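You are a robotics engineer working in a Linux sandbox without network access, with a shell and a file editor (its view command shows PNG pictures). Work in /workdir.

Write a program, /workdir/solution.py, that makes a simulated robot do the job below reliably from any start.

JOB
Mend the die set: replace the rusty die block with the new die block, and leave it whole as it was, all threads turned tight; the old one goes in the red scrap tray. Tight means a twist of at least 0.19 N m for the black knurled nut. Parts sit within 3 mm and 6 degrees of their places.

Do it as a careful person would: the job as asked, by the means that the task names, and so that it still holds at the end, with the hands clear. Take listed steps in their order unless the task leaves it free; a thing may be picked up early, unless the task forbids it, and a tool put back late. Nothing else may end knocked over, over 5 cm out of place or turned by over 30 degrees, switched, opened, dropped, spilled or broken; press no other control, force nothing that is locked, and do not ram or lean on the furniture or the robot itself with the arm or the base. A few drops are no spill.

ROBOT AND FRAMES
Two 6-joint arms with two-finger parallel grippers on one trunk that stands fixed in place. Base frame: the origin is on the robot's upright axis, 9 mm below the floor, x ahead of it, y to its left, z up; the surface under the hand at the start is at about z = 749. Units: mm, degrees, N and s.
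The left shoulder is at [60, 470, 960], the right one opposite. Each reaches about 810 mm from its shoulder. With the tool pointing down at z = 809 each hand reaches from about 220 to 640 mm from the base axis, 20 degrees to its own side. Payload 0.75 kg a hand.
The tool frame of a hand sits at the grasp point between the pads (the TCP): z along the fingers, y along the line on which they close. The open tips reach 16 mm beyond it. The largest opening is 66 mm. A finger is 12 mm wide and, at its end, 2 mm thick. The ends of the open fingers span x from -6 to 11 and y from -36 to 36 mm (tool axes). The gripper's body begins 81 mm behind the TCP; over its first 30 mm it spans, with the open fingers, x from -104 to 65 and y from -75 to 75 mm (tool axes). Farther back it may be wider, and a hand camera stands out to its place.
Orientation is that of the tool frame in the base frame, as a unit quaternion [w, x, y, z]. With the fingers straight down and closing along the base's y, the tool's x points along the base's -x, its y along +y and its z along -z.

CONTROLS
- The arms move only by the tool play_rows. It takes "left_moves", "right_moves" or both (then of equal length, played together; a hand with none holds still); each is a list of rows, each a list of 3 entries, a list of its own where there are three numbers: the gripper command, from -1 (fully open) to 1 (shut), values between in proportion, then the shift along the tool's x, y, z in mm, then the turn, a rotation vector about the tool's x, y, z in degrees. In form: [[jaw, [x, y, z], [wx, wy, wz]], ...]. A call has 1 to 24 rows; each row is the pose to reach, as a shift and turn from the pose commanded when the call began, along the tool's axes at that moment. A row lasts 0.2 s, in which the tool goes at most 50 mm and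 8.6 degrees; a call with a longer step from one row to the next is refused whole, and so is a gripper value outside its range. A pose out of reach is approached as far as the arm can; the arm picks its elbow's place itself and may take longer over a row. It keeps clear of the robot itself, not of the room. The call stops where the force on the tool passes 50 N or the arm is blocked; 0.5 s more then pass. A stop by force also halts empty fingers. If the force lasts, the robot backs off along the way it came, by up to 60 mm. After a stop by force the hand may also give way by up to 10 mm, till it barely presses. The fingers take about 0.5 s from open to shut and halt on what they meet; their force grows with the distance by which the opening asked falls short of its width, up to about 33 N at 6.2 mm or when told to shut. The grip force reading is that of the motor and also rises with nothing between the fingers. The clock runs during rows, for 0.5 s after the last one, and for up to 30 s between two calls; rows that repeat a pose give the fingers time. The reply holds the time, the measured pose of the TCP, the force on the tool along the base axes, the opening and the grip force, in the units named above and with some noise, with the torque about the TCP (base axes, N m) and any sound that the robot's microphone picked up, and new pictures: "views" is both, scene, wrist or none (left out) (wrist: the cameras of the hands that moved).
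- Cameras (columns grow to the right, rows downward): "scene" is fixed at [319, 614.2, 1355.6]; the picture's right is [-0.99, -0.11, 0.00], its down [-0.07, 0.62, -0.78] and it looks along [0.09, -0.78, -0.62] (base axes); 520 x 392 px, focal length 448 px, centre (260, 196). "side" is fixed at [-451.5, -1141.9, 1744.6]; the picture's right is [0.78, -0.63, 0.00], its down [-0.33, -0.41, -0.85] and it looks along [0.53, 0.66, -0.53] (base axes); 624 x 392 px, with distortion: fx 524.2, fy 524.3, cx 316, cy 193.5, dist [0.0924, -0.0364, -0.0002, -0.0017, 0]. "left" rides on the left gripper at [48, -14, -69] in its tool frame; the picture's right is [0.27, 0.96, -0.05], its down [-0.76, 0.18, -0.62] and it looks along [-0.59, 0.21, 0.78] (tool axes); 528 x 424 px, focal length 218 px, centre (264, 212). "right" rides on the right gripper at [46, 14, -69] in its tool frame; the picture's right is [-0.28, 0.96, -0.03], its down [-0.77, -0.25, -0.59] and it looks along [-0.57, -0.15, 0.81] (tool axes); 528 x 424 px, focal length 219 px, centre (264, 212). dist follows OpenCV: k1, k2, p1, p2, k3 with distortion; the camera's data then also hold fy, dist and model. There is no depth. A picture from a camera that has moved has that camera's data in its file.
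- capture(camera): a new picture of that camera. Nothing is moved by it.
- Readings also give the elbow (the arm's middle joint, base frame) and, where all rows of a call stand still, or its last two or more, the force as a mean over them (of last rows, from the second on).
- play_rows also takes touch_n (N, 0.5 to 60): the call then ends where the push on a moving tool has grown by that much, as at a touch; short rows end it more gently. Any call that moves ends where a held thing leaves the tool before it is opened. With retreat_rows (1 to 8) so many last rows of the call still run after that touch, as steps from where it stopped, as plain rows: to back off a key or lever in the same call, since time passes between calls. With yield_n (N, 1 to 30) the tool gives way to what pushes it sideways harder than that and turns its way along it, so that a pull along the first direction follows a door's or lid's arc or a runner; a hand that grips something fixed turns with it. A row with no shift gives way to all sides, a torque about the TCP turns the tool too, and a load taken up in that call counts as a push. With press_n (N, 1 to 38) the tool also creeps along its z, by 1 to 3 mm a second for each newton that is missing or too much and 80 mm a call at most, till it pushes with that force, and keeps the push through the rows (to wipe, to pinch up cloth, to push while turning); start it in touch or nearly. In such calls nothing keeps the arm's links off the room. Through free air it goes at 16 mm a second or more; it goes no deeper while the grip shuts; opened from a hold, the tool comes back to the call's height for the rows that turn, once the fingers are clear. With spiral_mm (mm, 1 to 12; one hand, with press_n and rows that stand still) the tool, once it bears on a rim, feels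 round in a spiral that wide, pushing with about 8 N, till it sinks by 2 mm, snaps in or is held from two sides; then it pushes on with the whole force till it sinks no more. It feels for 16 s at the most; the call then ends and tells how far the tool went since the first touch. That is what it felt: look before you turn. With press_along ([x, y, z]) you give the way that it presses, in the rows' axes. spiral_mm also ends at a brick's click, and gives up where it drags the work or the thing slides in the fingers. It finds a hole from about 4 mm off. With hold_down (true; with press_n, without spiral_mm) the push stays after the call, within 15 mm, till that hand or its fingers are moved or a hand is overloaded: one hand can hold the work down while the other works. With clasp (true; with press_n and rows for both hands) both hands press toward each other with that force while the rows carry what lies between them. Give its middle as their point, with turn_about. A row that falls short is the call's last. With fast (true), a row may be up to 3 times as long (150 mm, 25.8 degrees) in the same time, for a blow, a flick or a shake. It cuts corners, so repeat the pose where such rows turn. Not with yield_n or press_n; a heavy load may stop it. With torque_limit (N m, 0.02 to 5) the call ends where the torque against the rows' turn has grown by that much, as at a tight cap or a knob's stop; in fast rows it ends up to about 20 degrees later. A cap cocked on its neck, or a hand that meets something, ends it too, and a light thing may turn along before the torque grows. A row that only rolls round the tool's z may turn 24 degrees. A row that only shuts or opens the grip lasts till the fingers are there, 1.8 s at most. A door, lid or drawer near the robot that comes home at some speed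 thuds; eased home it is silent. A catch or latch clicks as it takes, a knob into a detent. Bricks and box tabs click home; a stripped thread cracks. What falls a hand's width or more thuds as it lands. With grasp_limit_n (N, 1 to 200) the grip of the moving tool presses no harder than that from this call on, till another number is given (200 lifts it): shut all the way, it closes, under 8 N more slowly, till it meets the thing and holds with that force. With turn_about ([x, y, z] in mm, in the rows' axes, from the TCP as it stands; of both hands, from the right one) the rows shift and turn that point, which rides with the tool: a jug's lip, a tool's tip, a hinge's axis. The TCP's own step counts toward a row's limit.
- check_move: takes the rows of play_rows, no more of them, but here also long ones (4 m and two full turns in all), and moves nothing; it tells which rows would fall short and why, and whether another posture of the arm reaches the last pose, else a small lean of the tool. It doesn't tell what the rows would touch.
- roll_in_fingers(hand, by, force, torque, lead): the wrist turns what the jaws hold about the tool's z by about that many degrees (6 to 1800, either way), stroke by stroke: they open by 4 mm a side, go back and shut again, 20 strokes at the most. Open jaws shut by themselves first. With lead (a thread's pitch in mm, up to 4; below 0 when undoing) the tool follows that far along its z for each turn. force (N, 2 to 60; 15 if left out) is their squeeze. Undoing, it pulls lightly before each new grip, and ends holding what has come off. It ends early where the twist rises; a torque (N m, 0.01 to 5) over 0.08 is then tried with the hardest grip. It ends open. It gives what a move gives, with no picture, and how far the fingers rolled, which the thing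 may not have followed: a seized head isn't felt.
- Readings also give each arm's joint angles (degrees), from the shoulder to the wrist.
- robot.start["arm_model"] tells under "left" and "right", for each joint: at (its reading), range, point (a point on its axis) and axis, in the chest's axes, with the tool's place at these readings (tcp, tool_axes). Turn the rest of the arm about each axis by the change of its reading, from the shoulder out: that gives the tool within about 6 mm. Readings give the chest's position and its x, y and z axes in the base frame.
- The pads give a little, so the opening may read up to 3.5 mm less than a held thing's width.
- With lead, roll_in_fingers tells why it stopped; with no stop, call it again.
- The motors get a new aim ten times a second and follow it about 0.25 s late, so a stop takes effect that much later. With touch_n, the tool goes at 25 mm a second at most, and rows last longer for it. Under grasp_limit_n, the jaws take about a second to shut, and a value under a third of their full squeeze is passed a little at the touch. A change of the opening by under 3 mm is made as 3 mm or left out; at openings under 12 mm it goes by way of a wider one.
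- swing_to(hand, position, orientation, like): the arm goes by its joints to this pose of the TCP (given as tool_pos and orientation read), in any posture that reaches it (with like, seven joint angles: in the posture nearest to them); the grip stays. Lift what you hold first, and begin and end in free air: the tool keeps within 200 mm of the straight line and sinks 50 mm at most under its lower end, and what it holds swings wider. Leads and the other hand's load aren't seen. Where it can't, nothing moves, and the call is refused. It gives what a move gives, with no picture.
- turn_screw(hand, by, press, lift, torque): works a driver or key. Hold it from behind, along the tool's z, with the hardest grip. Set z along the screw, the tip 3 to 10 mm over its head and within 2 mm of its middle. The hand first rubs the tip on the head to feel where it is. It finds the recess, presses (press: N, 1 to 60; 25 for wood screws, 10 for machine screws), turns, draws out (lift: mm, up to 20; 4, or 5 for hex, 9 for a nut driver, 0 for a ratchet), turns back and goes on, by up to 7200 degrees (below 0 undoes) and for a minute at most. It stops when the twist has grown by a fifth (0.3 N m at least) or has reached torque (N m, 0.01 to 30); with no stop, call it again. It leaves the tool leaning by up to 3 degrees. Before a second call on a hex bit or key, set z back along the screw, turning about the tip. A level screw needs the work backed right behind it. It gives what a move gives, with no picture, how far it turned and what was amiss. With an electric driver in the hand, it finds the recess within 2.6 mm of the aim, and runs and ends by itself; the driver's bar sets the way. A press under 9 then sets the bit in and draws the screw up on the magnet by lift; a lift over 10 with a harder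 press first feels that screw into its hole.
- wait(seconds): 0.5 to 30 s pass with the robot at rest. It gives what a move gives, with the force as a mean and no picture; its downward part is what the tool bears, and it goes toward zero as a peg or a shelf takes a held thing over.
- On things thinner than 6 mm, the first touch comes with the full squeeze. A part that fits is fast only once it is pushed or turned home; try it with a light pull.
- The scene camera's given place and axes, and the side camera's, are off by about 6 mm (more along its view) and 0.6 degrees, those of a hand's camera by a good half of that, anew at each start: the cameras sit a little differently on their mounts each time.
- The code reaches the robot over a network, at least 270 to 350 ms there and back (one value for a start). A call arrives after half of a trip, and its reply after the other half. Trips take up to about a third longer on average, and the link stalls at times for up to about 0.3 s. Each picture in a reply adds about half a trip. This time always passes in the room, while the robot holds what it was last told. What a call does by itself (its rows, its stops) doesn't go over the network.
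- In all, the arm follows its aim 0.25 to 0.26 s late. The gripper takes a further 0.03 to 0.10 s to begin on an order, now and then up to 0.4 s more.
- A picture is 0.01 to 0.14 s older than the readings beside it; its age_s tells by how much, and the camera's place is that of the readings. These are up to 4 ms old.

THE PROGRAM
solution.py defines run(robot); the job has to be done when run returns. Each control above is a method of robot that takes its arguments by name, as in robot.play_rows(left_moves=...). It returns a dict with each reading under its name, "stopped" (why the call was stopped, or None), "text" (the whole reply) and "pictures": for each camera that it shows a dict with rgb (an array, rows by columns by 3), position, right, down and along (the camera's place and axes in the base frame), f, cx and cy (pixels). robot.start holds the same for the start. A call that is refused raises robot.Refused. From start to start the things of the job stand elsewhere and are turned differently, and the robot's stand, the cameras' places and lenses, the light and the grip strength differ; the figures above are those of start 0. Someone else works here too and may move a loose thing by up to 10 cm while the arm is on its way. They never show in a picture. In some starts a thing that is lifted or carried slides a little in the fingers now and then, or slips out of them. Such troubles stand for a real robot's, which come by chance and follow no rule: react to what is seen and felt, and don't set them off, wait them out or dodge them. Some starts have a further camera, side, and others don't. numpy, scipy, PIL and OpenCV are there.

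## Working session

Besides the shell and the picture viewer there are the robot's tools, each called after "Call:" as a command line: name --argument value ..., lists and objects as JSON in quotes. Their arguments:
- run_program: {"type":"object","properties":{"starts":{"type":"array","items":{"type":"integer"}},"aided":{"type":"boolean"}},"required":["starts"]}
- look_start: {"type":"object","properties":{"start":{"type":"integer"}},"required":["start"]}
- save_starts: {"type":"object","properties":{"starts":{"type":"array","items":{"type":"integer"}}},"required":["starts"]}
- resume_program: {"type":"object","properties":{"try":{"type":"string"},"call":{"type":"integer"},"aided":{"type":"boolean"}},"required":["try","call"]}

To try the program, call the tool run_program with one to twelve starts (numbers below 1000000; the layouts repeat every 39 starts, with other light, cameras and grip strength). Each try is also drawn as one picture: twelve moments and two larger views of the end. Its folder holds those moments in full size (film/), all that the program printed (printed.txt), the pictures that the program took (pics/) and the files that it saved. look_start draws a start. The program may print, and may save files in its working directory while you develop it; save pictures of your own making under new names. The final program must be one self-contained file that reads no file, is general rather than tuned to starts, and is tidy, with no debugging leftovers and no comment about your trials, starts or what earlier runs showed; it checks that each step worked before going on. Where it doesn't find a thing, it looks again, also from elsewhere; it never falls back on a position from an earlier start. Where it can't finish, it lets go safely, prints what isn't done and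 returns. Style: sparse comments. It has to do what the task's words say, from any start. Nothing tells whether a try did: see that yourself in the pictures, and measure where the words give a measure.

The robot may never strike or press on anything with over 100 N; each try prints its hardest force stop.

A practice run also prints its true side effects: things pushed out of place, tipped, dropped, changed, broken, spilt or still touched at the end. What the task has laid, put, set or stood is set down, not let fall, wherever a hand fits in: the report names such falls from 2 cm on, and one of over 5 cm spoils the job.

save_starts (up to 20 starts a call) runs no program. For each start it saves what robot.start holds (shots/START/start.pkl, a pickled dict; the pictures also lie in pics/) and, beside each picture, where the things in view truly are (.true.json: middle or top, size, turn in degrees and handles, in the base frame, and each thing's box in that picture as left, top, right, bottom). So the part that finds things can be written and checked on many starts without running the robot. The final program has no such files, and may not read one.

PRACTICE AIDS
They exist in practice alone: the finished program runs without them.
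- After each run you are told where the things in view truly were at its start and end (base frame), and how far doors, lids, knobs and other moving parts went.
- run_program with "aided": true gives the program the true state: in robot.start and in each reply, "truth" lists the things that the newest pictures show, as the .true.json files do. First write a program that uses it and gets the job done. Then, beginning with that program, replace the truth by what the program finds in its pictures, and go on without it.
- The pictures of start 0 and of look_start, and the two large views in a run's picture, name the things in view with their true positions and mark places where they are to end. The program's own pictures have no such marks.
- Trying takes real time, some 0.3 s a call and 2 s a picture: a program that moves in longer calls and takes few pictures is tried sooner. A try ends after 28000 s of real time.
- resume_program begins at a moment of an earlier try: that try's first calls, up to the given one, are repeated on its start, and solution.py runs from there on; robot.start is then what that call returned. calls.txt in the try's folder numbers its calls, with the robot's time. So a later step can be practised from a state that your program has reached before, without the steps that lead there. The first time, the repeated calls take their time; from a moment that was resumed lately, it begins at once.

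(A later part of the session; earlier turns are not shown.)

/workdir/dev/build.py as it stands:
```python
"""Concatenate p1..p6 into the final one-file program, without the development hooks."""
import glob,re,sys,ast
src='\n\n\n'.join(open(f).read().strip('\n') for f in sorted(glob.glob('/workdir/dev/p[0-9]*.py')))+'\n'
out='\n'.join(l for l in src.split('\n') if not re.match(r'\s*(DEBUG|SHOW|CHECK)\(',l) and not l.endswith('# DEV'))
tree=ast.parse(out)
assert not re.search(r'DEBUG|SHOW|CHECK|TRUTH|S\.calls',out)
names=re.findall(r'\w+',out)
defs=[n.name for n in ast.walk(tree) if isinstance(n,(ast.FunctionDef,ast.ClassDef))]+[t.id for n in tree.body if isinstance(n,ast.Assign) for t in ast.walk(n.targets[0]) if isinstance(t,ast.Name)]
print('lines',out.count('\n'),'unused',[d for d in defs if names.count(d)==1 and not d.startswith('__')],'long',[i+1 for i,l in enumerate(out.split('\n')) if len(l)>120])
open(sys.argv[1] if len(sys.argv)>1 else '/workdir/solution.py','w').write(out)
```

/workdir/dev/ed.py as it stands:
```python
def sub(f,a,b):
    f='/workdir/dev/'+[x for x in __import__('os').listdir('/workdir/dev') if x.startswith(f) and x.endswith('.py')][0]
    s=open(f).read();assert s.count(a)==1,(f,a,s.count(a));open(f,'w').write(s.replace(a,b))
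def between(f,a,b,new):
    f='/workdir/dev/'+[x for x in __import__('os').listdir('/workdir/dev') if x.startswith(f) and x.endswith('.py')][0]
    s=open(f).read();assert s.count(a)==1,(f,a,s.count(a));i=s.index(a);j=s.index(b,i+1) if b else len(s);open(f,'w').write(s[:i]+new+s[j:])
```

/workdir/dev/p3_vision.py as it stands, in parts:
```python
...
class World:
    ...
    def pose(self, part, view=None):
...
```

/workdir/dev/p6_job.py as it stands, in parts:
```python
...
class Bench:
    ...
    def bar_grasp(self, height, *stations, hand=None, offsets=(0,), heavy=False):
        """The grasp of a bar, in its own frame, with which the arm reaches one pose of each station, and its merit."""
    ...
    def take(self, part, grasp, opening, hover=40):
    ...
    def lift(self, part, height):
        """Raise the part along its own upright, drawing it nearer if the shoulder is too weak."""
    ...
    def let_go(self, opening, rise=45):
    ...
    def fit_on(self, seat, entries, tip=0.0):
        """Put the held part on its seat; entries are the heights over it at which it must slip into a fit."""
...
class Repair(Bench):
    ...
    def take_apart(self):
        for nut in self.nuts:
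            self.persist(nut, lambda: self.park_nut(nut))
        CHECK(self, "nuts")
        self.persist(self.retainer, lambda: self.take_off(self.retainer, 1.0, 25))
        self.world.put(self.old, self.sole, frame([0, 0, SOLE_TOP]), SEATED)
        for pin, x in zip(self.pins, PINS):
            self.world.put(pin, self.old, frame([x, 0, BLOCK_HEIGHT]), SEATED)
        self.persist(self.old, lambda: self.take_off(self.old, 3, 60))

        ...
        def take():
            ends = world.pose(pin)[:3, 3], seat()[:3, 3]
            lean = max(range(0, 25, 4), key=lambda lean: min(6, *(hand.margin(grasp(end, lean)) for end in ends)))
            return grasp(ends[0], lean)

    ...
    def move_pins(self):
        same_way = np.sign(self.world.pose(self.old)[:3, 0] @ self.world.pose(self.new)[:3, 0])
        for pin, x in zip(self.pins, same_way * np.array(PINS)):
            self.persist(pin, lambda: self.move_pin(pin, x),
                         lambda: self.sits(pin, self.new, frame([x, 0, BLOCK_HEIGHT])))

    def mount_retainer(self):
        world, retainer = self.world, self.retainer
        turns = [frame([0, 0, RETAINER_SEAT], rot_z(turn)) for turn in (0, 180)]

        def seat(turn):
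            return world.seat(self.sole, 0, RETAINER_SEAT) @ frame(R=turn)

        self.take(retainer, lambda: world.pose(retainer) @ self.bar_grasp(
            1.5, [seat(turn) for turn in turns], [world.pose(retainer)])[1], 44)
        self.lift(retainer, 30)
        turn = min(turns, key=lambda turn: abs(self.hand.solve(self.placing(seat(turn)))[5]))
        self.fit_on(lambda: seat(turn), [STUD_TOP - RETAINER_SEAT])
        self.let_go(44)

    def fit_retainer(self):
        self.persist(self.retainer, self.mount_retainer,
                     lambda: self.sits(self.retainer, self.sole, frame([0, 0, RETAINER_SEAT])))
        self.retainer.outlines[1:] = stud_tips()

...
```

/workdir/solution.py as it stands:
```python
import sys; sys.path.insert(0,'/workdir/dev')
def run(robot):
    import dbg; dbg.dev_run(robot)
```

View /tmp/m.png

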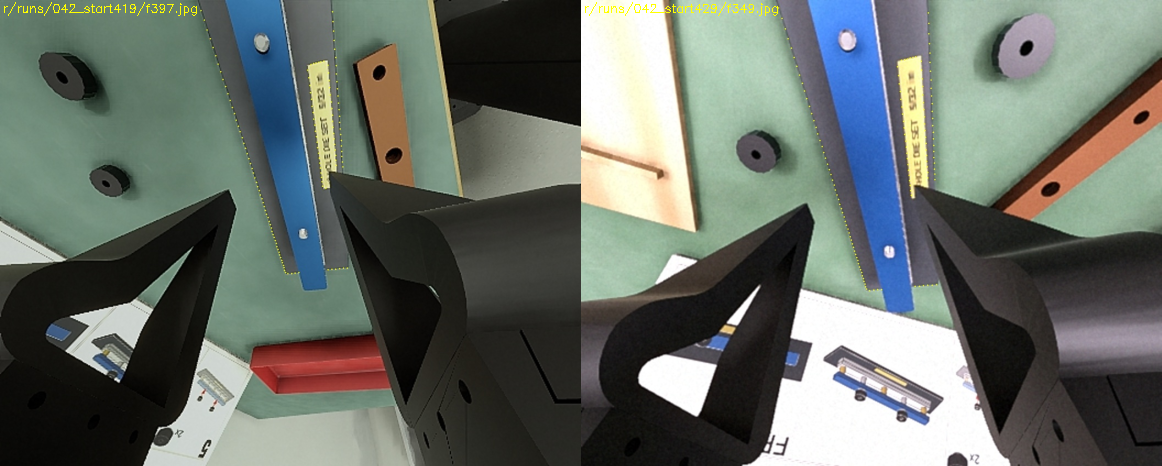

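```bash
cd /workdir/dev && cat > /tmp/e.py <<'E'
from ed import *
between('p6','    def mount_retainer(self','    def fit_retainer(self','''    def mount_retainer(self):
        world, retainer = self.world, self.retainer

        def seat():
            return world.seat(self.sole, 0, RETAINER_SEAT)

        self.take(retainer, lambda: world.pose(retainer) @ self.bar_grasp(1.5, [world.pose(retainer)], [seat()])[1], 44)
        self.lift(retainer, 30)
        self.fit_on(seat, [STUD_TOP - RETAINER_SEAT])
        self.let_go(44)

''')
sub('p6','''        same_way = np.sign(self.world.pose(self.old)[:3, 0] @ self.world.pose(self.new)[:3, 0])
        for pin, x in zip(self.pins, same_way * np.array(PINS)):''','''        for pin, x in zip(self.pins, PINS):''')
E
PYTHONPATH=. python /tmp/e.py; grep -n -A12 "def seat" p3_vision.py; cat p5_plan.py
```

```text
212:    def seat(self, part, x, z):
213-        """The pose of a seat on the long axis of a part."""
214-        return frame(self.point(part, [x, 0, z]), self.pose(part))
215-
216-    def camera(self, view):
217-        return view.hand.pose(view.joints) @ view.hand.mount
218-
219-    def to_camera(self, view, part):
220-        return inv(self.camera(view)) @ self.pose(part, view) @ np.diag([self.scale] * 3 + [1])
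221-
222-    def unknowns(self, view, part):
223-        keys = ["scale", "table"] + view.hand.errors
224-        while isinstance(part, Part):
# ---------------------------------------------------------------- room on the table

REACH = 565.0

# The room that each thing needs, with the fingers round it: discs as x, y and radius.
SOLE_ROOM = [(x, y, 0) for x in np.linspace(-142, 142, 15) for y in (-36, -12, 12, 36)]
BAR_ROOM = [(x, 0, 14) for x in np.linspace(-111, 111, 13)] + [(0, 0, 30)]
NUT_ROOM = [(0, 0, 28)]
FINGER_ROOM = [(0, -25, 8), (0, 25, 8)]


def room_for(part):
    return NUT_ROOM if part.round else BAR_ROOM


def as_place(pose):
    return np.r_[pose[:2, 3], heading(pose[:, 0])]


def spots(places, offsets):
    """Where local offsets lie for each of many places (x, y, yaw), as complex numbers."""
    return places[:, :1] + 1j * places[:, 1:2] + np.exp(1j * np.radians(places[:, 2:])) * np.asarray(offsets)


def stretch(hand, places, offsets):
    return abs(spots(places, offsets) - complex(*hand.shoulder[:2]))


class Table:
    """A map of the bare table, and the choice of places on it."""

    CORNER, SHAPE, CELL = np.array([60.0, -780.0]), (230, 400), 3.0

    def __init__(self, world, views, sole, left, right):
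        self.world, self.left, self.right = world, left, right
        self.random = np.random.default_rng(0)
        self.home = as_place(world.pose(sole))
        ring = self.cover(self.home, SOLE_ROOM, 70) & ~self.cover(self.home, SOLE_ROOM, 20)
        layers = []
        for view in views:
            image, valid = world.from_above(view, self.CORNER, self.SHAPE, self.CELL, 0)
            image = np.log(cv2.GaussianBlur(image, (0, 0), 0.8) + 15)
            smooth = norm(np.hypot(*np.gradient(image, axis=(0, 1))), axis=2) < 0.06
            layers.append((image[..., ::2] - image[..., 1:2], valid & smooth))
        tint = np.median(np.vstack([tints[valid & ring] for tints, valid in layers]), 0)
        bare = np.zeros(self.SHAPE, np.uint8)
        outline = world.scale * np.array([142 + 36j, 142 - 36j, -142 - 36j, -142 + 36j])
        corners = self.cells(spots(self.home[None], outline))
        cv2.fillConvexPoly(bare, np.int32(np.vstack(corners[::-1]).T), 1)
        for tints, valid in layers:
            alike = np.uint8(valid & (norm(tints - tint, axis=2) < 0.16))
            count, labels = cv2.connectedComponents(cv2.morphologyEx(alike, cv2.MORPH_OPEN, np.ones((3, 3))), None, 4)
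            for patch in (labels == label for label in range(1, count)):
                if (ring & patch).sum() > 20 and norm(np.median(tints[patch], 0) - tint) < 0.07:
                    bare |= patch
        closed = cv2.morphologyEx(bare, cv2.MORPH_CLOSE, cv2.getStructuringElement(cv2.MORPH_ELLIPSE, (9, 9)))
        self.bare = (bare | closed & self.cover(self.home, SOLE_ROOM, 22)) > 0
        self.empty = self.distances()

    def cells(self, points):
        return tuple(np.clip((values - corner) / self.CELL, 0, size - 1).round().astype(int)
                     for values, corner, size in zip((points.real, points.imag), self.CORNER, self.SHAPE))

    def discs(self, places, room):
        room = self.world.scale * np.array(room)
        return self.cells(spots(places, room[:, 0] + 1j * room[:, 1])), room[:, 2]

    def cover(self, place, room, margin=0.0):
        (rows, columns), radii = self.discs(place[None], room)
        mask = np.zeros(self.SHAPE, np.uint8)
        for row, column, radius in zip(rows[0], columns[0], radii):
            cv2.circle(mask, (int(column), int(row)), round((radius + margin) / self.CELL), 1, -1)
        return mask > 0

    def distances(self, taken=()):
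        """How far each cell is from all but bare table, with the listed places and their room taken."""
        bare = np.uint8(self.bare)
        for place, room in taken:
            bare[self.cover(place, room)] = 0
        inside, outside = (cv2.distanceTransform(mask, cv2.DIST_L2, 5) for mask in (bare, 1 - bare))
        return self.CELL * (inside - outside)

    def clearance(self, places, room, distances):
        cells, radii = self.discs(places, room)
        return (distances[cells] - radii).min(1)

    def take_off(self, places, distances):
        """Where the left hand best slides a block from each place before it lifts it, and the cost of that."""
        along = np.exp(1j * np.radians(places[:, 2]))
        inward = complex(*self.left.shoulder[:2]) - spots(places, [0])[:, 0]
        along, inward = along * np.sign((inward / along).real), inward / abs(inward)
        best, least = places.copy(), np.full(len(places), np.inf)
        wanted = np.minimum(self.clearance(places, BAR_ROOM, distances), 8)
        for way in (along, inward, (along + inward) / 2, 1j + 0 * along):
            lack = 0
            for distance in range(0, 180, 20):
                moved = places + distance * np.c_[way.real, way.imag, 0 * wanted]
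                lack += np.maximum(wanted - self.clearance(moved, BAR_ROOM, distances), 0)
                reach = leverage(stretch(self.left, moved, [-85, 85]).min(1), stretch(self.left, moved, [0])[:, 0])
                cost = 0.07 * np.maximum(reach - LIFTING_REACH + 15, 0) ** 2 + 6 * lack + 0.05 * distance
                best[cost < least] = moved[cost < least]
                least = np.minimum(least, cost)
        return best, least

    def parking(self, room, taken, both_hands):
        """The best place beside the things listed as taken, the die set first, and its merit."""
        places = self.random.uniform([200, -720, -180], [600, 120, 180], (8000, 3))
        distances = self.distances(taken)
        for spread in (12, 4, 0):
            lack = np.maximum(18 - self.clearance(places, room, distances), 0)
            merit = -lack * (6 + both_hands * np.minimum(lack, 20))
            merit -= 0.2 * norm(places[:, :2] - taken[0][0][:2], axis=1)
            reach = stretch(self.right, places, [0])[:, 0]
            merit -= 10 * np.maximum(reach - REACH - 10, 0) + 10 * np.maximum(280 - reach, 0)
            merit -= 0.8 * np.maximum(reach - REACH + 65, 0) * (room is NUT_ROOM)
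            # The gripper's body must also clear what stands at the back of the table.
            merit += 4 * np.minimum(self.clearance(places + [50, 0, 0], NUT_ROOM, self.empty), 0) * (places[:, 0] > 440)
            if both_hands:
                merit -= 10 * np.maximum(stretch(self.left, places, [-85, 85]).min(1) - REACH, 0)
                merit -= 10 * np.maximum(stretch(self.right, places, PINS).max(1) - REACH - 45, 0)
                places, merit = places[np.argsort(-merit)[:300]], -np.sort(-merit)[:300]
                merit -= self.take_off(places, distances)[1]
            best = places[np.argsort(-merit)[:60]]
            places = np.vstack([best, self.random.normal(np.repeat(best, 30, 0), spread)])
        return best[0], merit.max()

    def arrange(self, sole_place):
        """Places for the old block, the retainer and the two nuts, and their joint merit."""
        taken, total = [(sole_place, SOLE_ROOM)], 0
        for room in (BAR_ROOM, BAR_ROOM, NUT_ROOM, NUT_ROOM):
            place, merit = self.parking(room, taken, len(taken) == 1)
            taken.append((place, room))
            total += merit
        return [place for place, _ in taken[1:]], total

    def work_place(self, askew):
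        """Where to slide the die set so that the right hand reaches all of it and its parts find room."""
        moves = self.random.normal(0, [70, 70, 35], (9000, 3))
        moves[0] = 0
        places = self.home + moves
        merit = -0.3 * norm(moves * [1, 1, 2], axis=1) - 40 * moves.any(1)
        merit -= 10 * np.maximum(stretch(self.right, places, STUDS).max(1) - REACH + 8, 0)
        merit -= 10 * np.maximum(stretch(self.right, places, PINS).max(1) - REACH - 40, 0)
        merit -= 0.15 * np.maximum(stretch(self.right, places, [0])[:, 0] - LIFTING_REACH + 10, 0) ** 2
        wrists = [-170, 0, 170]
        merit -= 10 * np.maximum(np.min([np.maximum(stretch(hand, places, wrists), stretch(hand, places[:1], wrists))
                                         for hand in (self.left, self.right)], (0, 2)) - REACH, 0)
        at_home = min(self.clearance(places[:1], SOLE_ROOM, self.empty)[0], 15)
        for t in (0.25, 0.5, 0.75, 1.0):
            lack = self.clearance(self.home + t * moves, SOLE_ROOM, self.empty) - at_home * (1 - t) - 15 * t
            merit += 6 * np.minimum(lack, 0) * moves.any(1)
        if askew:
            outward = np.angle(spots(places, [0])[:, 0] - complex(*self.right.shoulder[:2]), deg=True)
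            merit -= 20 * np.maximum(25 - abs(wrap(places[:, 2] - outward, 180)), 0)
        order = np.argsort(-merit)
        shortlist = np.r_[order[:20], order[20:600:20]]
        merit[shortlist] += [self.arrange(place)[1] for place in places[shortlist]]
        return places[shortlist[merit[shortlist].argmax()]]
```

Call:
run_program --starts '[412,420,423,433,434,435,436,437,438,501,502,503]'

```text
start 412: the program ran to its end; ended at 1144 s after 693 calls; force stops 0; side effects: none; picture: runs/043_start412/film.png
truly, at the start (base frame, mm): die set sole middle [423.0, -131.0, 774.0], turned -47.0 degrees; new die block middle [485.0, -405.0, 763.0], turned 114.0 degrees; blue retainer middle [423.0, -131.0, 791.0], turned -47.0 degrees; black knurled nut middle [389.0, -93.0, 804.0], turned 152.0 degrees; black knurled nut middle [458.0, -168.0, 803.0], turned -31.0 degrees; rusty die block middle [423.0, -131.0, 764.0], turned -47.0 degrees; red scrap tray top [486.0, 242.0, 751.0], turned -117.0 degrees; spares board middle [372.0, -450.0, 757.0], turned -95.0 degrees; die set leaflet middle [712.0, -259.0, 880.0], turned -89.0 degrees; red scrap tray middle [486.0, 242.0, 764.0], turned -117.0 degrees
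truly, at the end (base frame, mm): die set sole middle [425.0, -132.0, 774.0], turned -45.0 degrees; new die block middle [425.0, -132.0, 764.0], turned -45.0 degrees; punch pin middle [425.0, -132.0, 772.0], turned -54.0 degrees; blue retainer middle [425.0, -132.0, 791.0], turned -45.0 degrees; black knurled nut middle [389.0, -96.0, 802.0], turned 12.0 degrees; black knurled nut middle [461.0, -168.0, 802.0], turned 116.0 degrees; rusty die block middle [489.0, 238.0, 758.0], turned -27.0 degrees; red scrap tray top [486.0, 242.0, 751.0], turned -117.0 degrees; spares board middle [372.0, -450.0, 757.0], turned -95.0 degrees; red scrap tray middle [486.0, 242.0, 764.0], turned -117.0 degrees

start 420: the program ran to its end; ended at 1047 s after 612 calls; force stops 0; side effects: none; picture: runs/043_start420/film.png
truly, at the start (base frame, mm): die set sole middle [442.0, 10.0, 758.0], turned -32.0 degrees; new die block middle [564.0, -308.0, 751.0], turned 65.0 degrees; blue retainer middle [442.0, 10.0, 775.0], turned -32.0 degrees; black knurled nut middle [399.0, 37.0, 786.0], turned -32.0 degrees; black knurled nut middle [485.0, -17.0, 787.0], turned 179.0 degrees; rusty die block middle [442.0, 10.0, 748.0], turned -32.0 degrees; red scrap tray top [436.0, 199.0, 735.0], turned -83.0 degrees; red scrap tray middle [436.0, 199.0, 748.0], turned -83.0 degrees; die set leaflet middle [757.0, -30.0, 864.0], turned -86.0 degrees
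truly, at the end (base frame, mm): die set sole middle [434.0, 4.0, 758.0], turned -37.0 degrees; new die block middle [434.0, 4.0, 748.0], turned -37.0 degrees; punch pin middle [434.0, 4.0, 756.0], turned 7.0 degrees; punch pin middle [515.0, -58.0, 756.0], turned -41.0 degrees; blue retainer middle [434.0, 4.0, 775.0], turned -37.0 degrees; black knurled nut middle [394.0, 34.0, 786.0], turned 151.0 degrees; black knurled nut middle [475.0, -27.0, 786.0], turned 72.0 degrees; rusty die block middle [436.0, 196.0, 742.0], turned 7.0 degrees; red scrap tray top [436.0, 199.0, 735.0], turned -83.0 degrees; spares board middle [537.0, -397.0, 741.0], turned -44.0 degrees; red scrap tray middle [436.0, 199.0, 748.0], turned -83.0 degrees

start 423: the program ran to its end; ended at 1194 s after 739 calls; force stops 0; side effects: none; picture: runs/043_start423/film.png
truly, at the start (base frame, mm): die set sole middle [484.0, -61.0, 774.0], turned -56.0 degrees; new die block middle [427.0, -353.0, 766.0], turned 43.0 degrees; punch pin middle [422.0, 31.0, 772.0], turned -56.0 degrees; punch pin middle [484.0, -61.0, 772.0], turned -56.0 degrees; punch pin middle [546.0, -154.0, 772.0], turned -56.0 degrees; blue retainer middle [484.0, -61.0, 793.0], turned -56.0 degrees; black knurled nut middle [453.0, -15.0, 805.0], turned -56.0 degrees; black knurled nut middle [515.0, -108.0, 805.0], turned -56.0 degrees; rusty die block middle [484.0, -61.0, 764.0], turned -56.0 degrees; red scrap tray top [444.0, 240.0, 750.0], turned -74.0 degrees; red scrap tray middle [444.0, 240.0, 764.0], turned -74.0 degrees; spares board middle [494.0, -419.0, 756.0], turned -90.0 degrees; die set leaflet middle [720.0, -53.0, 878.0], turned -83.0 degrees
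truly, at the end (base frame, mm): die set sole middle [491.0, -57.0, 774.0], turned -56.0 degrees; new die block middle [491.0, -58.0, 764.0], turned -56.0 degrees; punch pin middle [429.0, 35.0, 772.0], turned -70.0 degrees; punch pin middle [490.0, -58.0, 772.0], turned -72.0 degrees; punch pin middle [552.0, -150.0, 772.0], turned -65.0 degrees; blue retainer middle [491.0, -57.0, 793.0], turned -56.0 degrees; black knurled nut middle [460.0, -11.0, 805.0], turned 134.0 degrees; black knurled nut middle [522.0, -104.0, 805.0], turned 111.0 degrees; rusty die block middle [446.0, 238.0, 757.0], turned 16.0 degrees; red scrap tray top [444.0, 240.0, 750.0], turned -74.0 degrees; spares board middle [494.0, -419.0, 756.0], turned -90.0 degrees; red scrap tray middle [444.0, 240.0, 764.0], turned -74.0 degrees

start 433: the program ran to its end; ended at 1252 s after 769 calls; force stops 0; side effects: none; picture: runs/043_start433/film.png
truly, at the start (base frame, mm): die set sole middle [477.0, -70.0, 760.0], turned -34.0 degrees; new die block middle [372.0, -394.0, 750.0], turned 77.0 degrees; punch pin middle [390.0, -11.0, 757.0], turned -34.0 degrees; blue retainer middle [477.0, -70.0, 777.0], turned -34.0 degrees; black knurled nut middle [434.0, -40.0, 790.0], turned -77.0 degrees; black knurled nut middle [521.0, -99.0, 789.0], turned -34.0 degrees; rusty die block middle [477.0, -70.0, 749.0], turned -34.0 degrees; red scrap tray top [447.0, 167.0, 736.0], turned -96.0 degrees; spares board middle [476.0, -439.0, 742.0], turned -77.0 degrees; red scrap tray middle [447.0, 167.0, 749.0], turned -96.0 degrees; die set leaflet middle [733.0, -89.0, 865.0], turned -89.0 degrees
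truly, at the end (base frame, mm): die set sole middle [477.0, -71.0, 760.0], turned -32.0 degrees; new die block middle [478.0, -71.0, 749.0], turned -32.0 degrees; punch pin middle [478.0, -71.0, 757.0], turned -19.0 degrees; blue retainer middle [478.0, -71.0, 777.0], turned -32.0 degrees; black knurled nut middle [433.0, -43.0, 789.0], turned 17.0 degrees; black knurled nut middle [522.0, -99.0, 789.0], turned -15.0 degrees; rusty die block middle [447.0, 164.0, 743.0], turned -6.0 degrees; red scrap tray top [447.0, 167.0, 736.0], turned -96.0 degrees; spares board middle [476.0, -439.0, 742.0], turned -77.0 degrees; red scrap tray middle [447.0, 167.0, 749.0], turned -96.0 degrees

start 434: the program ran to its end; ended at 1015 s after 601 calls; force stops 0; side effects: none; picture: runs/043_start434/film.png
truly, at the start (base frame, mm): die set sole middle [424.0, -141.0, 775.0], turned -43.0 degrees; new die block middle [379.0, -473.0, 766.0], turned -151.0 degrees; punch pin middle [341.0, -64.0, 773.0], turned -43.0 degrees; punch pin middle [424.0, -141.0, 773.0], turned -43.0 degrees; punch pin middle [507.0, -219.0, 773.0], turned -43.0 degrees; blue retainer middle [424.0, -141.0, 794.0], turned -43.0 degrees; black knurled nut middle [382.0, -103.0, 807.0], turned 119.0 degrees; black knurled nut middle [465.0, -180.0, 807.0], turned -43.0 degrees; rusty die block middle [424.0, -141.0, 764.0], turned -43.0 degrees; red scrap tray top [514.0, 181.0, 750.0], turned -85.0 degrees; red scrap tray middle [514.0, 181.0, 764.0], turned -85.0 degrees
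truly, at the end (base frame, mm): die set sole middle [422.0, -143.0, 775.0], turned -43.0 degrees; new die block middle [422.0, -143.0, 764.0], turned -43.0 degrees; punch pin middle [339.0, -66.0, 773.0], turned -103.0 degrees; punch pin middle [422.0, -143.0, 773.0], turned -54.0 degrees; punch pin middle [505.0, -221.0, 773.0], turned -46.0 degrees; blue retainer middle [422.0, -143.0, 794.0], turned -43.0 degrees; black knurled nut middle [380.0, -104.0, 807.0], turned 40.0 degrees; black knurled nut middle [464.0, -182.0, 807.0], turned -43.0 degrees; rusty die block middle [514.0, 179.0, 758.0], turned 5.0 degrees; red scrap tray top [514.0, 181.0, 750.0], turned -85.0 degrees; spares board middle [452.0, -547.0, 757.0], turned -80.0 degrees; red scrap tray middle [514.0, 181.0, 764.0], turned -85.0 degrees

start 435: the program ran to its end; ended at 1298 s after 789 calls; force stops 0; side effects: none; picture: runs/043_start435/film.png
truly, at the start (base frame, mm): die set sole middle [490.0, -60.0, 770.0], turned -95.0 degrees; new die block middle [458.0, -295.0, 762.0], turned 178.0 degrees; punch pin middle [480.0, -176.0, 768.0], turned -95.0 degrees; blue retainer middle [490.0, -60.0, 789.0], turned -95.0 degrees; black knurled nut middle [495.0, -1.0, 802.0], turned -95.0 degrees; black knurled nut middle [485.0, -118.0, 802.0], turned -95.0 degrees; rusty die block middle [490.0, -60.0, 758.0], turned -95.0 degrees; red scrap tray top [466.0, 285.0, 744.0], turned -92.0 degrees; red scrap tray middle [466.0, 285.0, 758.0], turned -92.0 degrees; spares board middle [450.0, -373.0, 751.0], turned -97.0 degrees
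truly, at the end (base frame, mm): die set sole middle [486.0, -55.0, 770.0], turned -96.0 degrees; new die block middle [485.0, -55.0, 758.0], turned -96.0 degrees; punch pin middle [473.0, -171.0, 768.0], turned -79.0 degrees; blue retainer middle [486.0, -55.0, 789.0], turned -96.0 degrees; black knurled nut middle [491.0, 3.0, 802.0], turned -165.0 degrees; black knurled nut middle [480.0, -113.0, 802.0], turned 163.0 degrees; rusty die block middle [468.0, 280.0, 752.0], turned -2.0 degrees; red scrap tray top [466.0, 285.0, 744.0], turned -92.0 degrees; spares board middle [450.0, -373.0, 751.0], turned -97.0 degrees; red scrap tray middle [466.0, 285.0, 758.0], turned -92.0 degrees

start 436: the program ran to its end; ended at 1026 s after 622 calls; force stops 0; side effects: none; picture: runs/043_start436/film.png
truly, at the start (base frame, mm): die set sole middle [452.0, -51.0, 773.0], turned -110.0 degrees; new die block middle [503.0, -389.0, 764.0], turned 133.0 degrees; punch pin middle [485.0, 43.0, 771.0], turned -110.0 degrees; punch pin middle [452.0, -51.0, 771.0], turned -110.0 degrees; punch pin middle [418.0, -145.0, 771.0], turned -110.0 degrees; blue retainer middle [452.0, -51.0, 790.0], turned -110.0 degrees; black knurled nut middle [469.0, -4.0, 801.0], turned -1.0 degrees; black knurled nut middle [435.0, -98.0, 801.0], turned -25.0 degrees; rusty die block middle [452.0, -51.0, 763.0], turned -110.0 degrees; red scrap tray top [545.0, 234.0, 750.0], turned -82.0 degrees; red scrap tray middle [545.0, 234.0, 763.0], turned -82.0 degrees; spares board middle [424.0, -454.0, 757.0], turned -106.0 degrees
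truly, at the end (base frame, mm): die set sole middle [452.0, -51.0, 773.0], turned -110.0 degrees; new die block middle [452.0, -50.0, 763.0], turned -110.0 degrees; punch pin middle [486.0, 44.0, 771.0], turned -87.0 degrees; punch pin middle [452.0, -50.0, 771.0], turned -120.0 degrees; punch pin middle [418.0, -144.0, 771.0], turned -117.0 degrees; blue retainer middle [452.0, -50.0, 790.0], turned -110.0 degrees; black knurled nut middle [469.0, -4.0, 801.0], turned -26.0 degrees; black knurled nut middle [435.0, -98.0, 801.0], turned -53.0 degrees; rusty die block middle [543.0, 238.0, 757.0], turned 8.0 degrees; red scrap tray top [542.0, 240.0, 751.0], turned -82.0 degrees; spares board middle [424.0, -454.0, 757.0], turned -106.0 degrees; red scrap tray middle [542.0, 240.0, 763.0], turned -82.0 degrees

start 437: the program ran to its end; ended at 1274 s after 755 calls; force stops 0; side effects: none; picture: runs/043_start437/film.png
truly, at the start (base frame, mm): die set sole middle [440.0, 32.0, 778.0], turned -40.0 degrees; new die block middle [447.0, -297.0, 770.0], turned 11.0 degrees; punch pin middle [356.0, 102.0, 776.0], turned -40.0 degrees; blue retainer middle [440.0, 32.0, 796.0], turned -40.0 degrees; black knurled nut middle [398.0, 67.0, 808.0], turned -40.0 degrees; black knurled nut middle [482.0, -3.0, 808.0], turned -40.0 degrees; rusty die block middle [440.0, 32.0, 767.0], turned -40.0 degrees; red scrap tray top [457.0, 306.0, 753.0], turned -109.0 degrees; red scrap tray middle [457.0, 306.0, 767.0], turned -109.0 degrees; spares board middle [421.0, -350.0, 760.0], turned -83.0 degrees; die set leaflet middle [710.0, -47.0, 882.0], turned -85.0 degrees
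truly, at the end (base frame, mm): die set sole middle [444.0, 26.0, 778.0], turned -43.0 degrees; new die block middle [444.0, 26.0, 767.0], turned -43.0 degrees; blue retainer middle [445.0, 26.0, 796.0], turned -43.0 degrees; black knurled nut middle [404.0, 63.0, 808.0], turned 37.0 degrees; black knurled nut middle [484.0, -10.0, 808.0], turned 35.0 degrees; rusty die block middle [455.0, 301.0, 761.0], turned -20.0 degrees; red scrap tray top [457.0, 306.0, 753.0], turned -109.0 degrees; spares board middle [421.0, -352.0, 760.0], turned -82.0 degrees; red scrap tray middle [457.0, 306.0, 767.0], turned -109.0 degrees

start 438: the program ran to its end; ended at 1057 s after 596 calls; force stops 0; side effects: none; picture: runs/043_start438/film.png
truly, at the start (base frame, mm): die set sole middle [406.0, -24.0, 768.0], turned -63.0 degrees; new die block middle [437.0, -383.0, 758.0], turned 61.0 degrees; punch pin middle [352.0, 80.0, 766.0], turned -63.0 degrees; blue retainer middle [406.0, -24.0, 788.0], turned -63.0 degrees; black knurled nut middle [379.0, 28.0, 801.0], turned -63.0 degrees; black knurled nut middle [433.0, -76.0, 801.0], turned -63.0 degrees; rusty die block middle [406.0, -24.0, 757.0], turned -63.0 degrees; red scrap tray top [489.0, 240.0, 742.0], turned -100.0 degrees; red scrap tray middle [489.0, 240.0, 757.0], turned -100.0 degrees
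truly, at the end (base frame, mm): die set sole middle [406.0, -26.0, 768.0], turned -64.0 degrees; new die block middle [406.0, -26.0, 757.0], turned -64.0 degrees; punch pin middle [355.0, 79.0, 766.0], turned -64.0 degrees; punch pin middle [457.0, -131.0, 766.0], turned -78.0 degrees; blue retainer middle [406.0, -26.0, 788.0], turned -64.0 degrees; black knurled nut middle [380.0, 26.0, 801.0], turned -147.0 degrees; black knurled nut middle [432.0, -78.0, 801.0], turned -79.0 degrees; rusty die block middle [487.0, 237.0, 750.0], turned -10.0 degrees; red scrap tray top [489.0, 240.0, 742.0], turned -100.0 degrees; spares board middle [503.0, -482.0, 749.0], turned -87.0 degrees; red scrap tray middle [489.0, 240.0, 757.0], turned -100.0 degrees

start 501: the program ran to its end; ended at 1193 s after 743 calls; force stops 0; side effects: none; picture: runs/043_start501/film.png
truly, at the start (base frame, mm): die set sole middle [484.0, -61.0, 774.0], turned -56.0 degrees; new die block middle [427.0, -352.0, 766.0], turned 43.0 degrees; punch pin middle [422.0, 31.0, 772.0], turned -56.0 degrees; blue retainer middle [484.0, -61.0, 793.0], turned -56.0 degrees; black knurled nut middle [453.0, -15.0, 805.0], turned -56.0 degrees; black knurled nut middle [515.0, -107.0, 805.0], turned -56.0 degrees; rusty die block middle [484.0, -61.0, 764.0], turned -56.0 degrees; red scrap tray top [444.0, 241.0, 750.0], turned -74.0 degrees; red scrap tray middle [444.0, 241.0, 764.0], turned -74.0 degrees; spares board middle [494.0, -419.0, 756.0], turned -90.0 degrees; die set leaflet middle [720.0, -53.0, 878.0], turned -83.0 degrees
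truly, at the end (base frame, mm): die set sole middle [482.0, -65.0, 774.0], turned -57.0 degrees; new die block middle [481.0, -65.0, 764.0], turned -58.0 degrees; punch pin middle [421.0, 29.0, 772.0], turned -102.0 degrees; punch pin middle [481.0, -65.0, 772.0], turned -85.0 degrees; punch pin middle [541.0, -159.0, 772.0], turned -88.0 degrees; blue retainer middle [482.0, -65.0, 793.0], turned -57.0 degrees; black knurled nut middle [451.0, -18.0, 805.0], turned 114.0 degrees; black knurled nut middle [512.0, -112.0, 805.0], turned 126.0 degrees; rusty die block middle [445.0, 240.0, 757.0], turned 16.0 degrees; red scrap tray top [444.0, 241.0, 750.0], turned -74.0 degrees; spares board middle [495.0, -419.0, 756.0], turned -90.0 degrees; red scrap tray middle [444.0, 241.0, 764.0], turned -74.0 degrees

start 502: the program ran to its end; ended at 1125 s after 684 calls; force stops 0; side effects: none; picture: runs/043_start502/film.png
truly, at the start (base frame, mm): die set sole middle [460.0, -109.0, 777.0], turned -80.0 degrees; new die block middle [445.0, -341.0, 760.0], turned 137.0 degrees; punch pin middle [478.0, -216.0, 775.0], turned -80.0 degrees; blue retainer middle [460.0, -109.0, 795.0], turned -80.0 degrees; black knurled nut middle [450.0, -55.0, 808.0], turned -80.0 degrees; black knurled nut middle [469.0, -162.0, 808.0], turned -76.0 degrees; rusty die block middle [460.0, -109.0, 766.0], turned -80.0 degrees; red scrap tray top [526.0, 196.0, 753.0], turned -90.0 degrees; red scrap tray middle [526.0, 196.0, 766.0], turned -90.0 degrees; die set leaflet middle [741.0, -214.0, 881.0], turned -93.0 degrees; spares board middle [428.0, -503.0, 759.0], turned -113.0 degrees
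truly, at the end (base frame, mm): die set sole middle [461.0, -112.0, 777.0], turned -80.0 degrees; new die block middle [461.0, -111.0, 766.0], turned -80.0 degrees; punch pin middle [461.0, -111.0, 775.0], turned -93.0 degrees; punch pin middle [480.0, -218.0, 775.0], turned -32.0 degrees; blue retainer middle [461.0, -112.0, 795.0], turned -80.0 degrees; black knurled nut middle [451.0, -58.0, 807.0], turned 113.0 degrees; black knurled nut middle [470.0, -165.0, 807.0], turned 129.0 degrees; rusty die block middle [527.0, 195.0, 760.0], turned 0.0 degrees; red scrap tray top [526.0, 196.0, 753.0], turned -90.0 degrees; spares board middle [428.0, -503.0, 759.0], turned -113.0 degrees; red scrap tray middle [526.0, 196.0, 766.0], turned -90.0 degrees

start 503: the program ran to its end; ended at 1009 s after 602 calls; force stops 0; side effects: none; picture: runs/043_start503/film.png
truly, at the start (base frame, mm): die set sole middle [439.0, -98.0, 771.0], turned -126.0 degrees; new die block middle [531.0, -340.0, 764.0], turned -22.0 degrees; punch pin middle [439.0, -98.0, 769.0], turned -126.0 degrees; blue retainer middle [439.0, -98.0, 789.0], turned -126.0 degrees; black knurled nut middle [470.0, -56.0, 800.0], turned -126.0 degrees; black knurled nut middle [408.0, -141.0, 800.0], turned -126.0 degrees; rusty die block middle [439.0, -98.0, 761.0], turned -126.0 degrees; red scrap tray top [495.0, 199.0, 748.0], turned -124.0 degrees; red scrap tray middle [495.0, 199.0, 761.0], turned -124.0 degrees; spares board middle [510.0, -386.0, 754.0], turned -95.0 degrees
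truly, at the end (base frame, mm): die set sole middle [441.0, -103.0, 771.0], turned -128.0 degrees; new die block middle [441.0, -103.0, 761.0], turned -128.0 degrees; blue retainer middle [441.0, -102.0, 789.0], turned -128.0 degrees; black knurled nut middle [473.0, -61.0, 800.0], turned -141.0 degrees; black knurled nut middle [409.0, -144.0, 800.0], turned -144.0 degrees; rusty die block middle [494.0, 194.0, 755.0], turned 145.0 degrees; red scrap tray top [495.0, 198.0, 748.0], turned -124.0 degrees; spares board middle [510.0, -386.0, 754.0], turned -95.0 degrees; red scrap tray middle [495.0, 198.0, 761.0], turned -124.0 degrees
```

```bash
cd /workdir && python dev/summ.py 043 160 | grep -v '^start' | cut -c1-170; python dev/build.py && (python -m pyflakes solution.py 2>/dev/null; grep -n "#" solution.py | cut -c1-150; grep -n "print(" solution.py)
```

```text
      241:TEXT 250 stopped in row 4 (right hand): the held thing left; 241:STOP; 241:DROPPED; 254:SITS new die block None 0 0 False ; 258:SITS new die block 0 7 193 T
      546:SITS nut None 43 67 True ; 670:LOW; 701:LOST die; 704:LOST die; 704:FOUND die set [-12, -3, 0, 0, 0, -5]
      453:SITS nut None 47 67 True ; 568:FOUND die set [10, -4, 0, 0, 0, 5]
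      009:FOUND die set [-9, 14, -1, 0, 0, 3]; 685:SITS nut None 49 67 True ; 693:TEXT 705 stopped in row 4 (left hand): the held thing left; 693:STOP; 693:DROPPED; 7
      542:FOUND die set [-9, 5, 0, 0, 0, 1]
      227:DROPPED; 388:TEXT 391 stopped in row 4 (right hand): the held thing left; 388:STOP; 388:DROPPED; 395:SITS retainer None 13 102 False ; 398:SITS retainer 0 5
      334:TEXT 338 stopped in row 4 (right hand): the held thing left; 334:STOP; 334:DROPPED; 342:SITS retainer None 9 33 False ; 345:SITS retainer 0 6 158 False ; 34
      546:FOUND die set [-6, -9, 0, 0, 0, -2]
lines 1847 unused ['run'] long []
11:CROSS_EDGE = 4  # edges along a part's length have lower numbers
14:# ---------------------------------------------------------------- geometry
140:# ---------------------------------------------------------------- the parts
142:# Nominal sizes in mm; the common scale of all parts is measured.
151:# Mixes of red, green and blue in which a face outshines its surroundings.
160:# Least and greatest ratios of red to green and of blue to green.
233:# ---------------------------------------------------------------- seeing
649:# ---------------------------------------------------------------- the arms
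658:SHOULDER_STIFFNESS = 3000.0  # N mm a degree
659:LIFTING_REACH = 495.0  # not far beyond it the shoulder is too weak to raise a die block
690:        # A moving joint comes to rest at command + sag - band * direction.
886:# ---------------------------------------------------------------- room on the table
890:# The room that each thing needs, with the fingers round it: discs as x, y and radius.
1001:            # The gripper's body must also clear what stands at the back of the table.
1046:# ---------------------------------------------------------------- handling
1432:# ---------------------------------------------------------------- the job
1436:ROLL_FRICTION = 0.06  # N m of the torque reading that the wrist's own friction makes up
1437:ENOUGH_TWIST, AMPLE_TWIST = 0.27, 0.36  # N m, where 0.19 is asked for
1220:                print(trouble)
1844:        print(f"Stopped because {trouble}. Not done: {'; '.join(steps)}.")
1847:        print("The die set is mended, and the rusty die block is in the scrap tray.")
```

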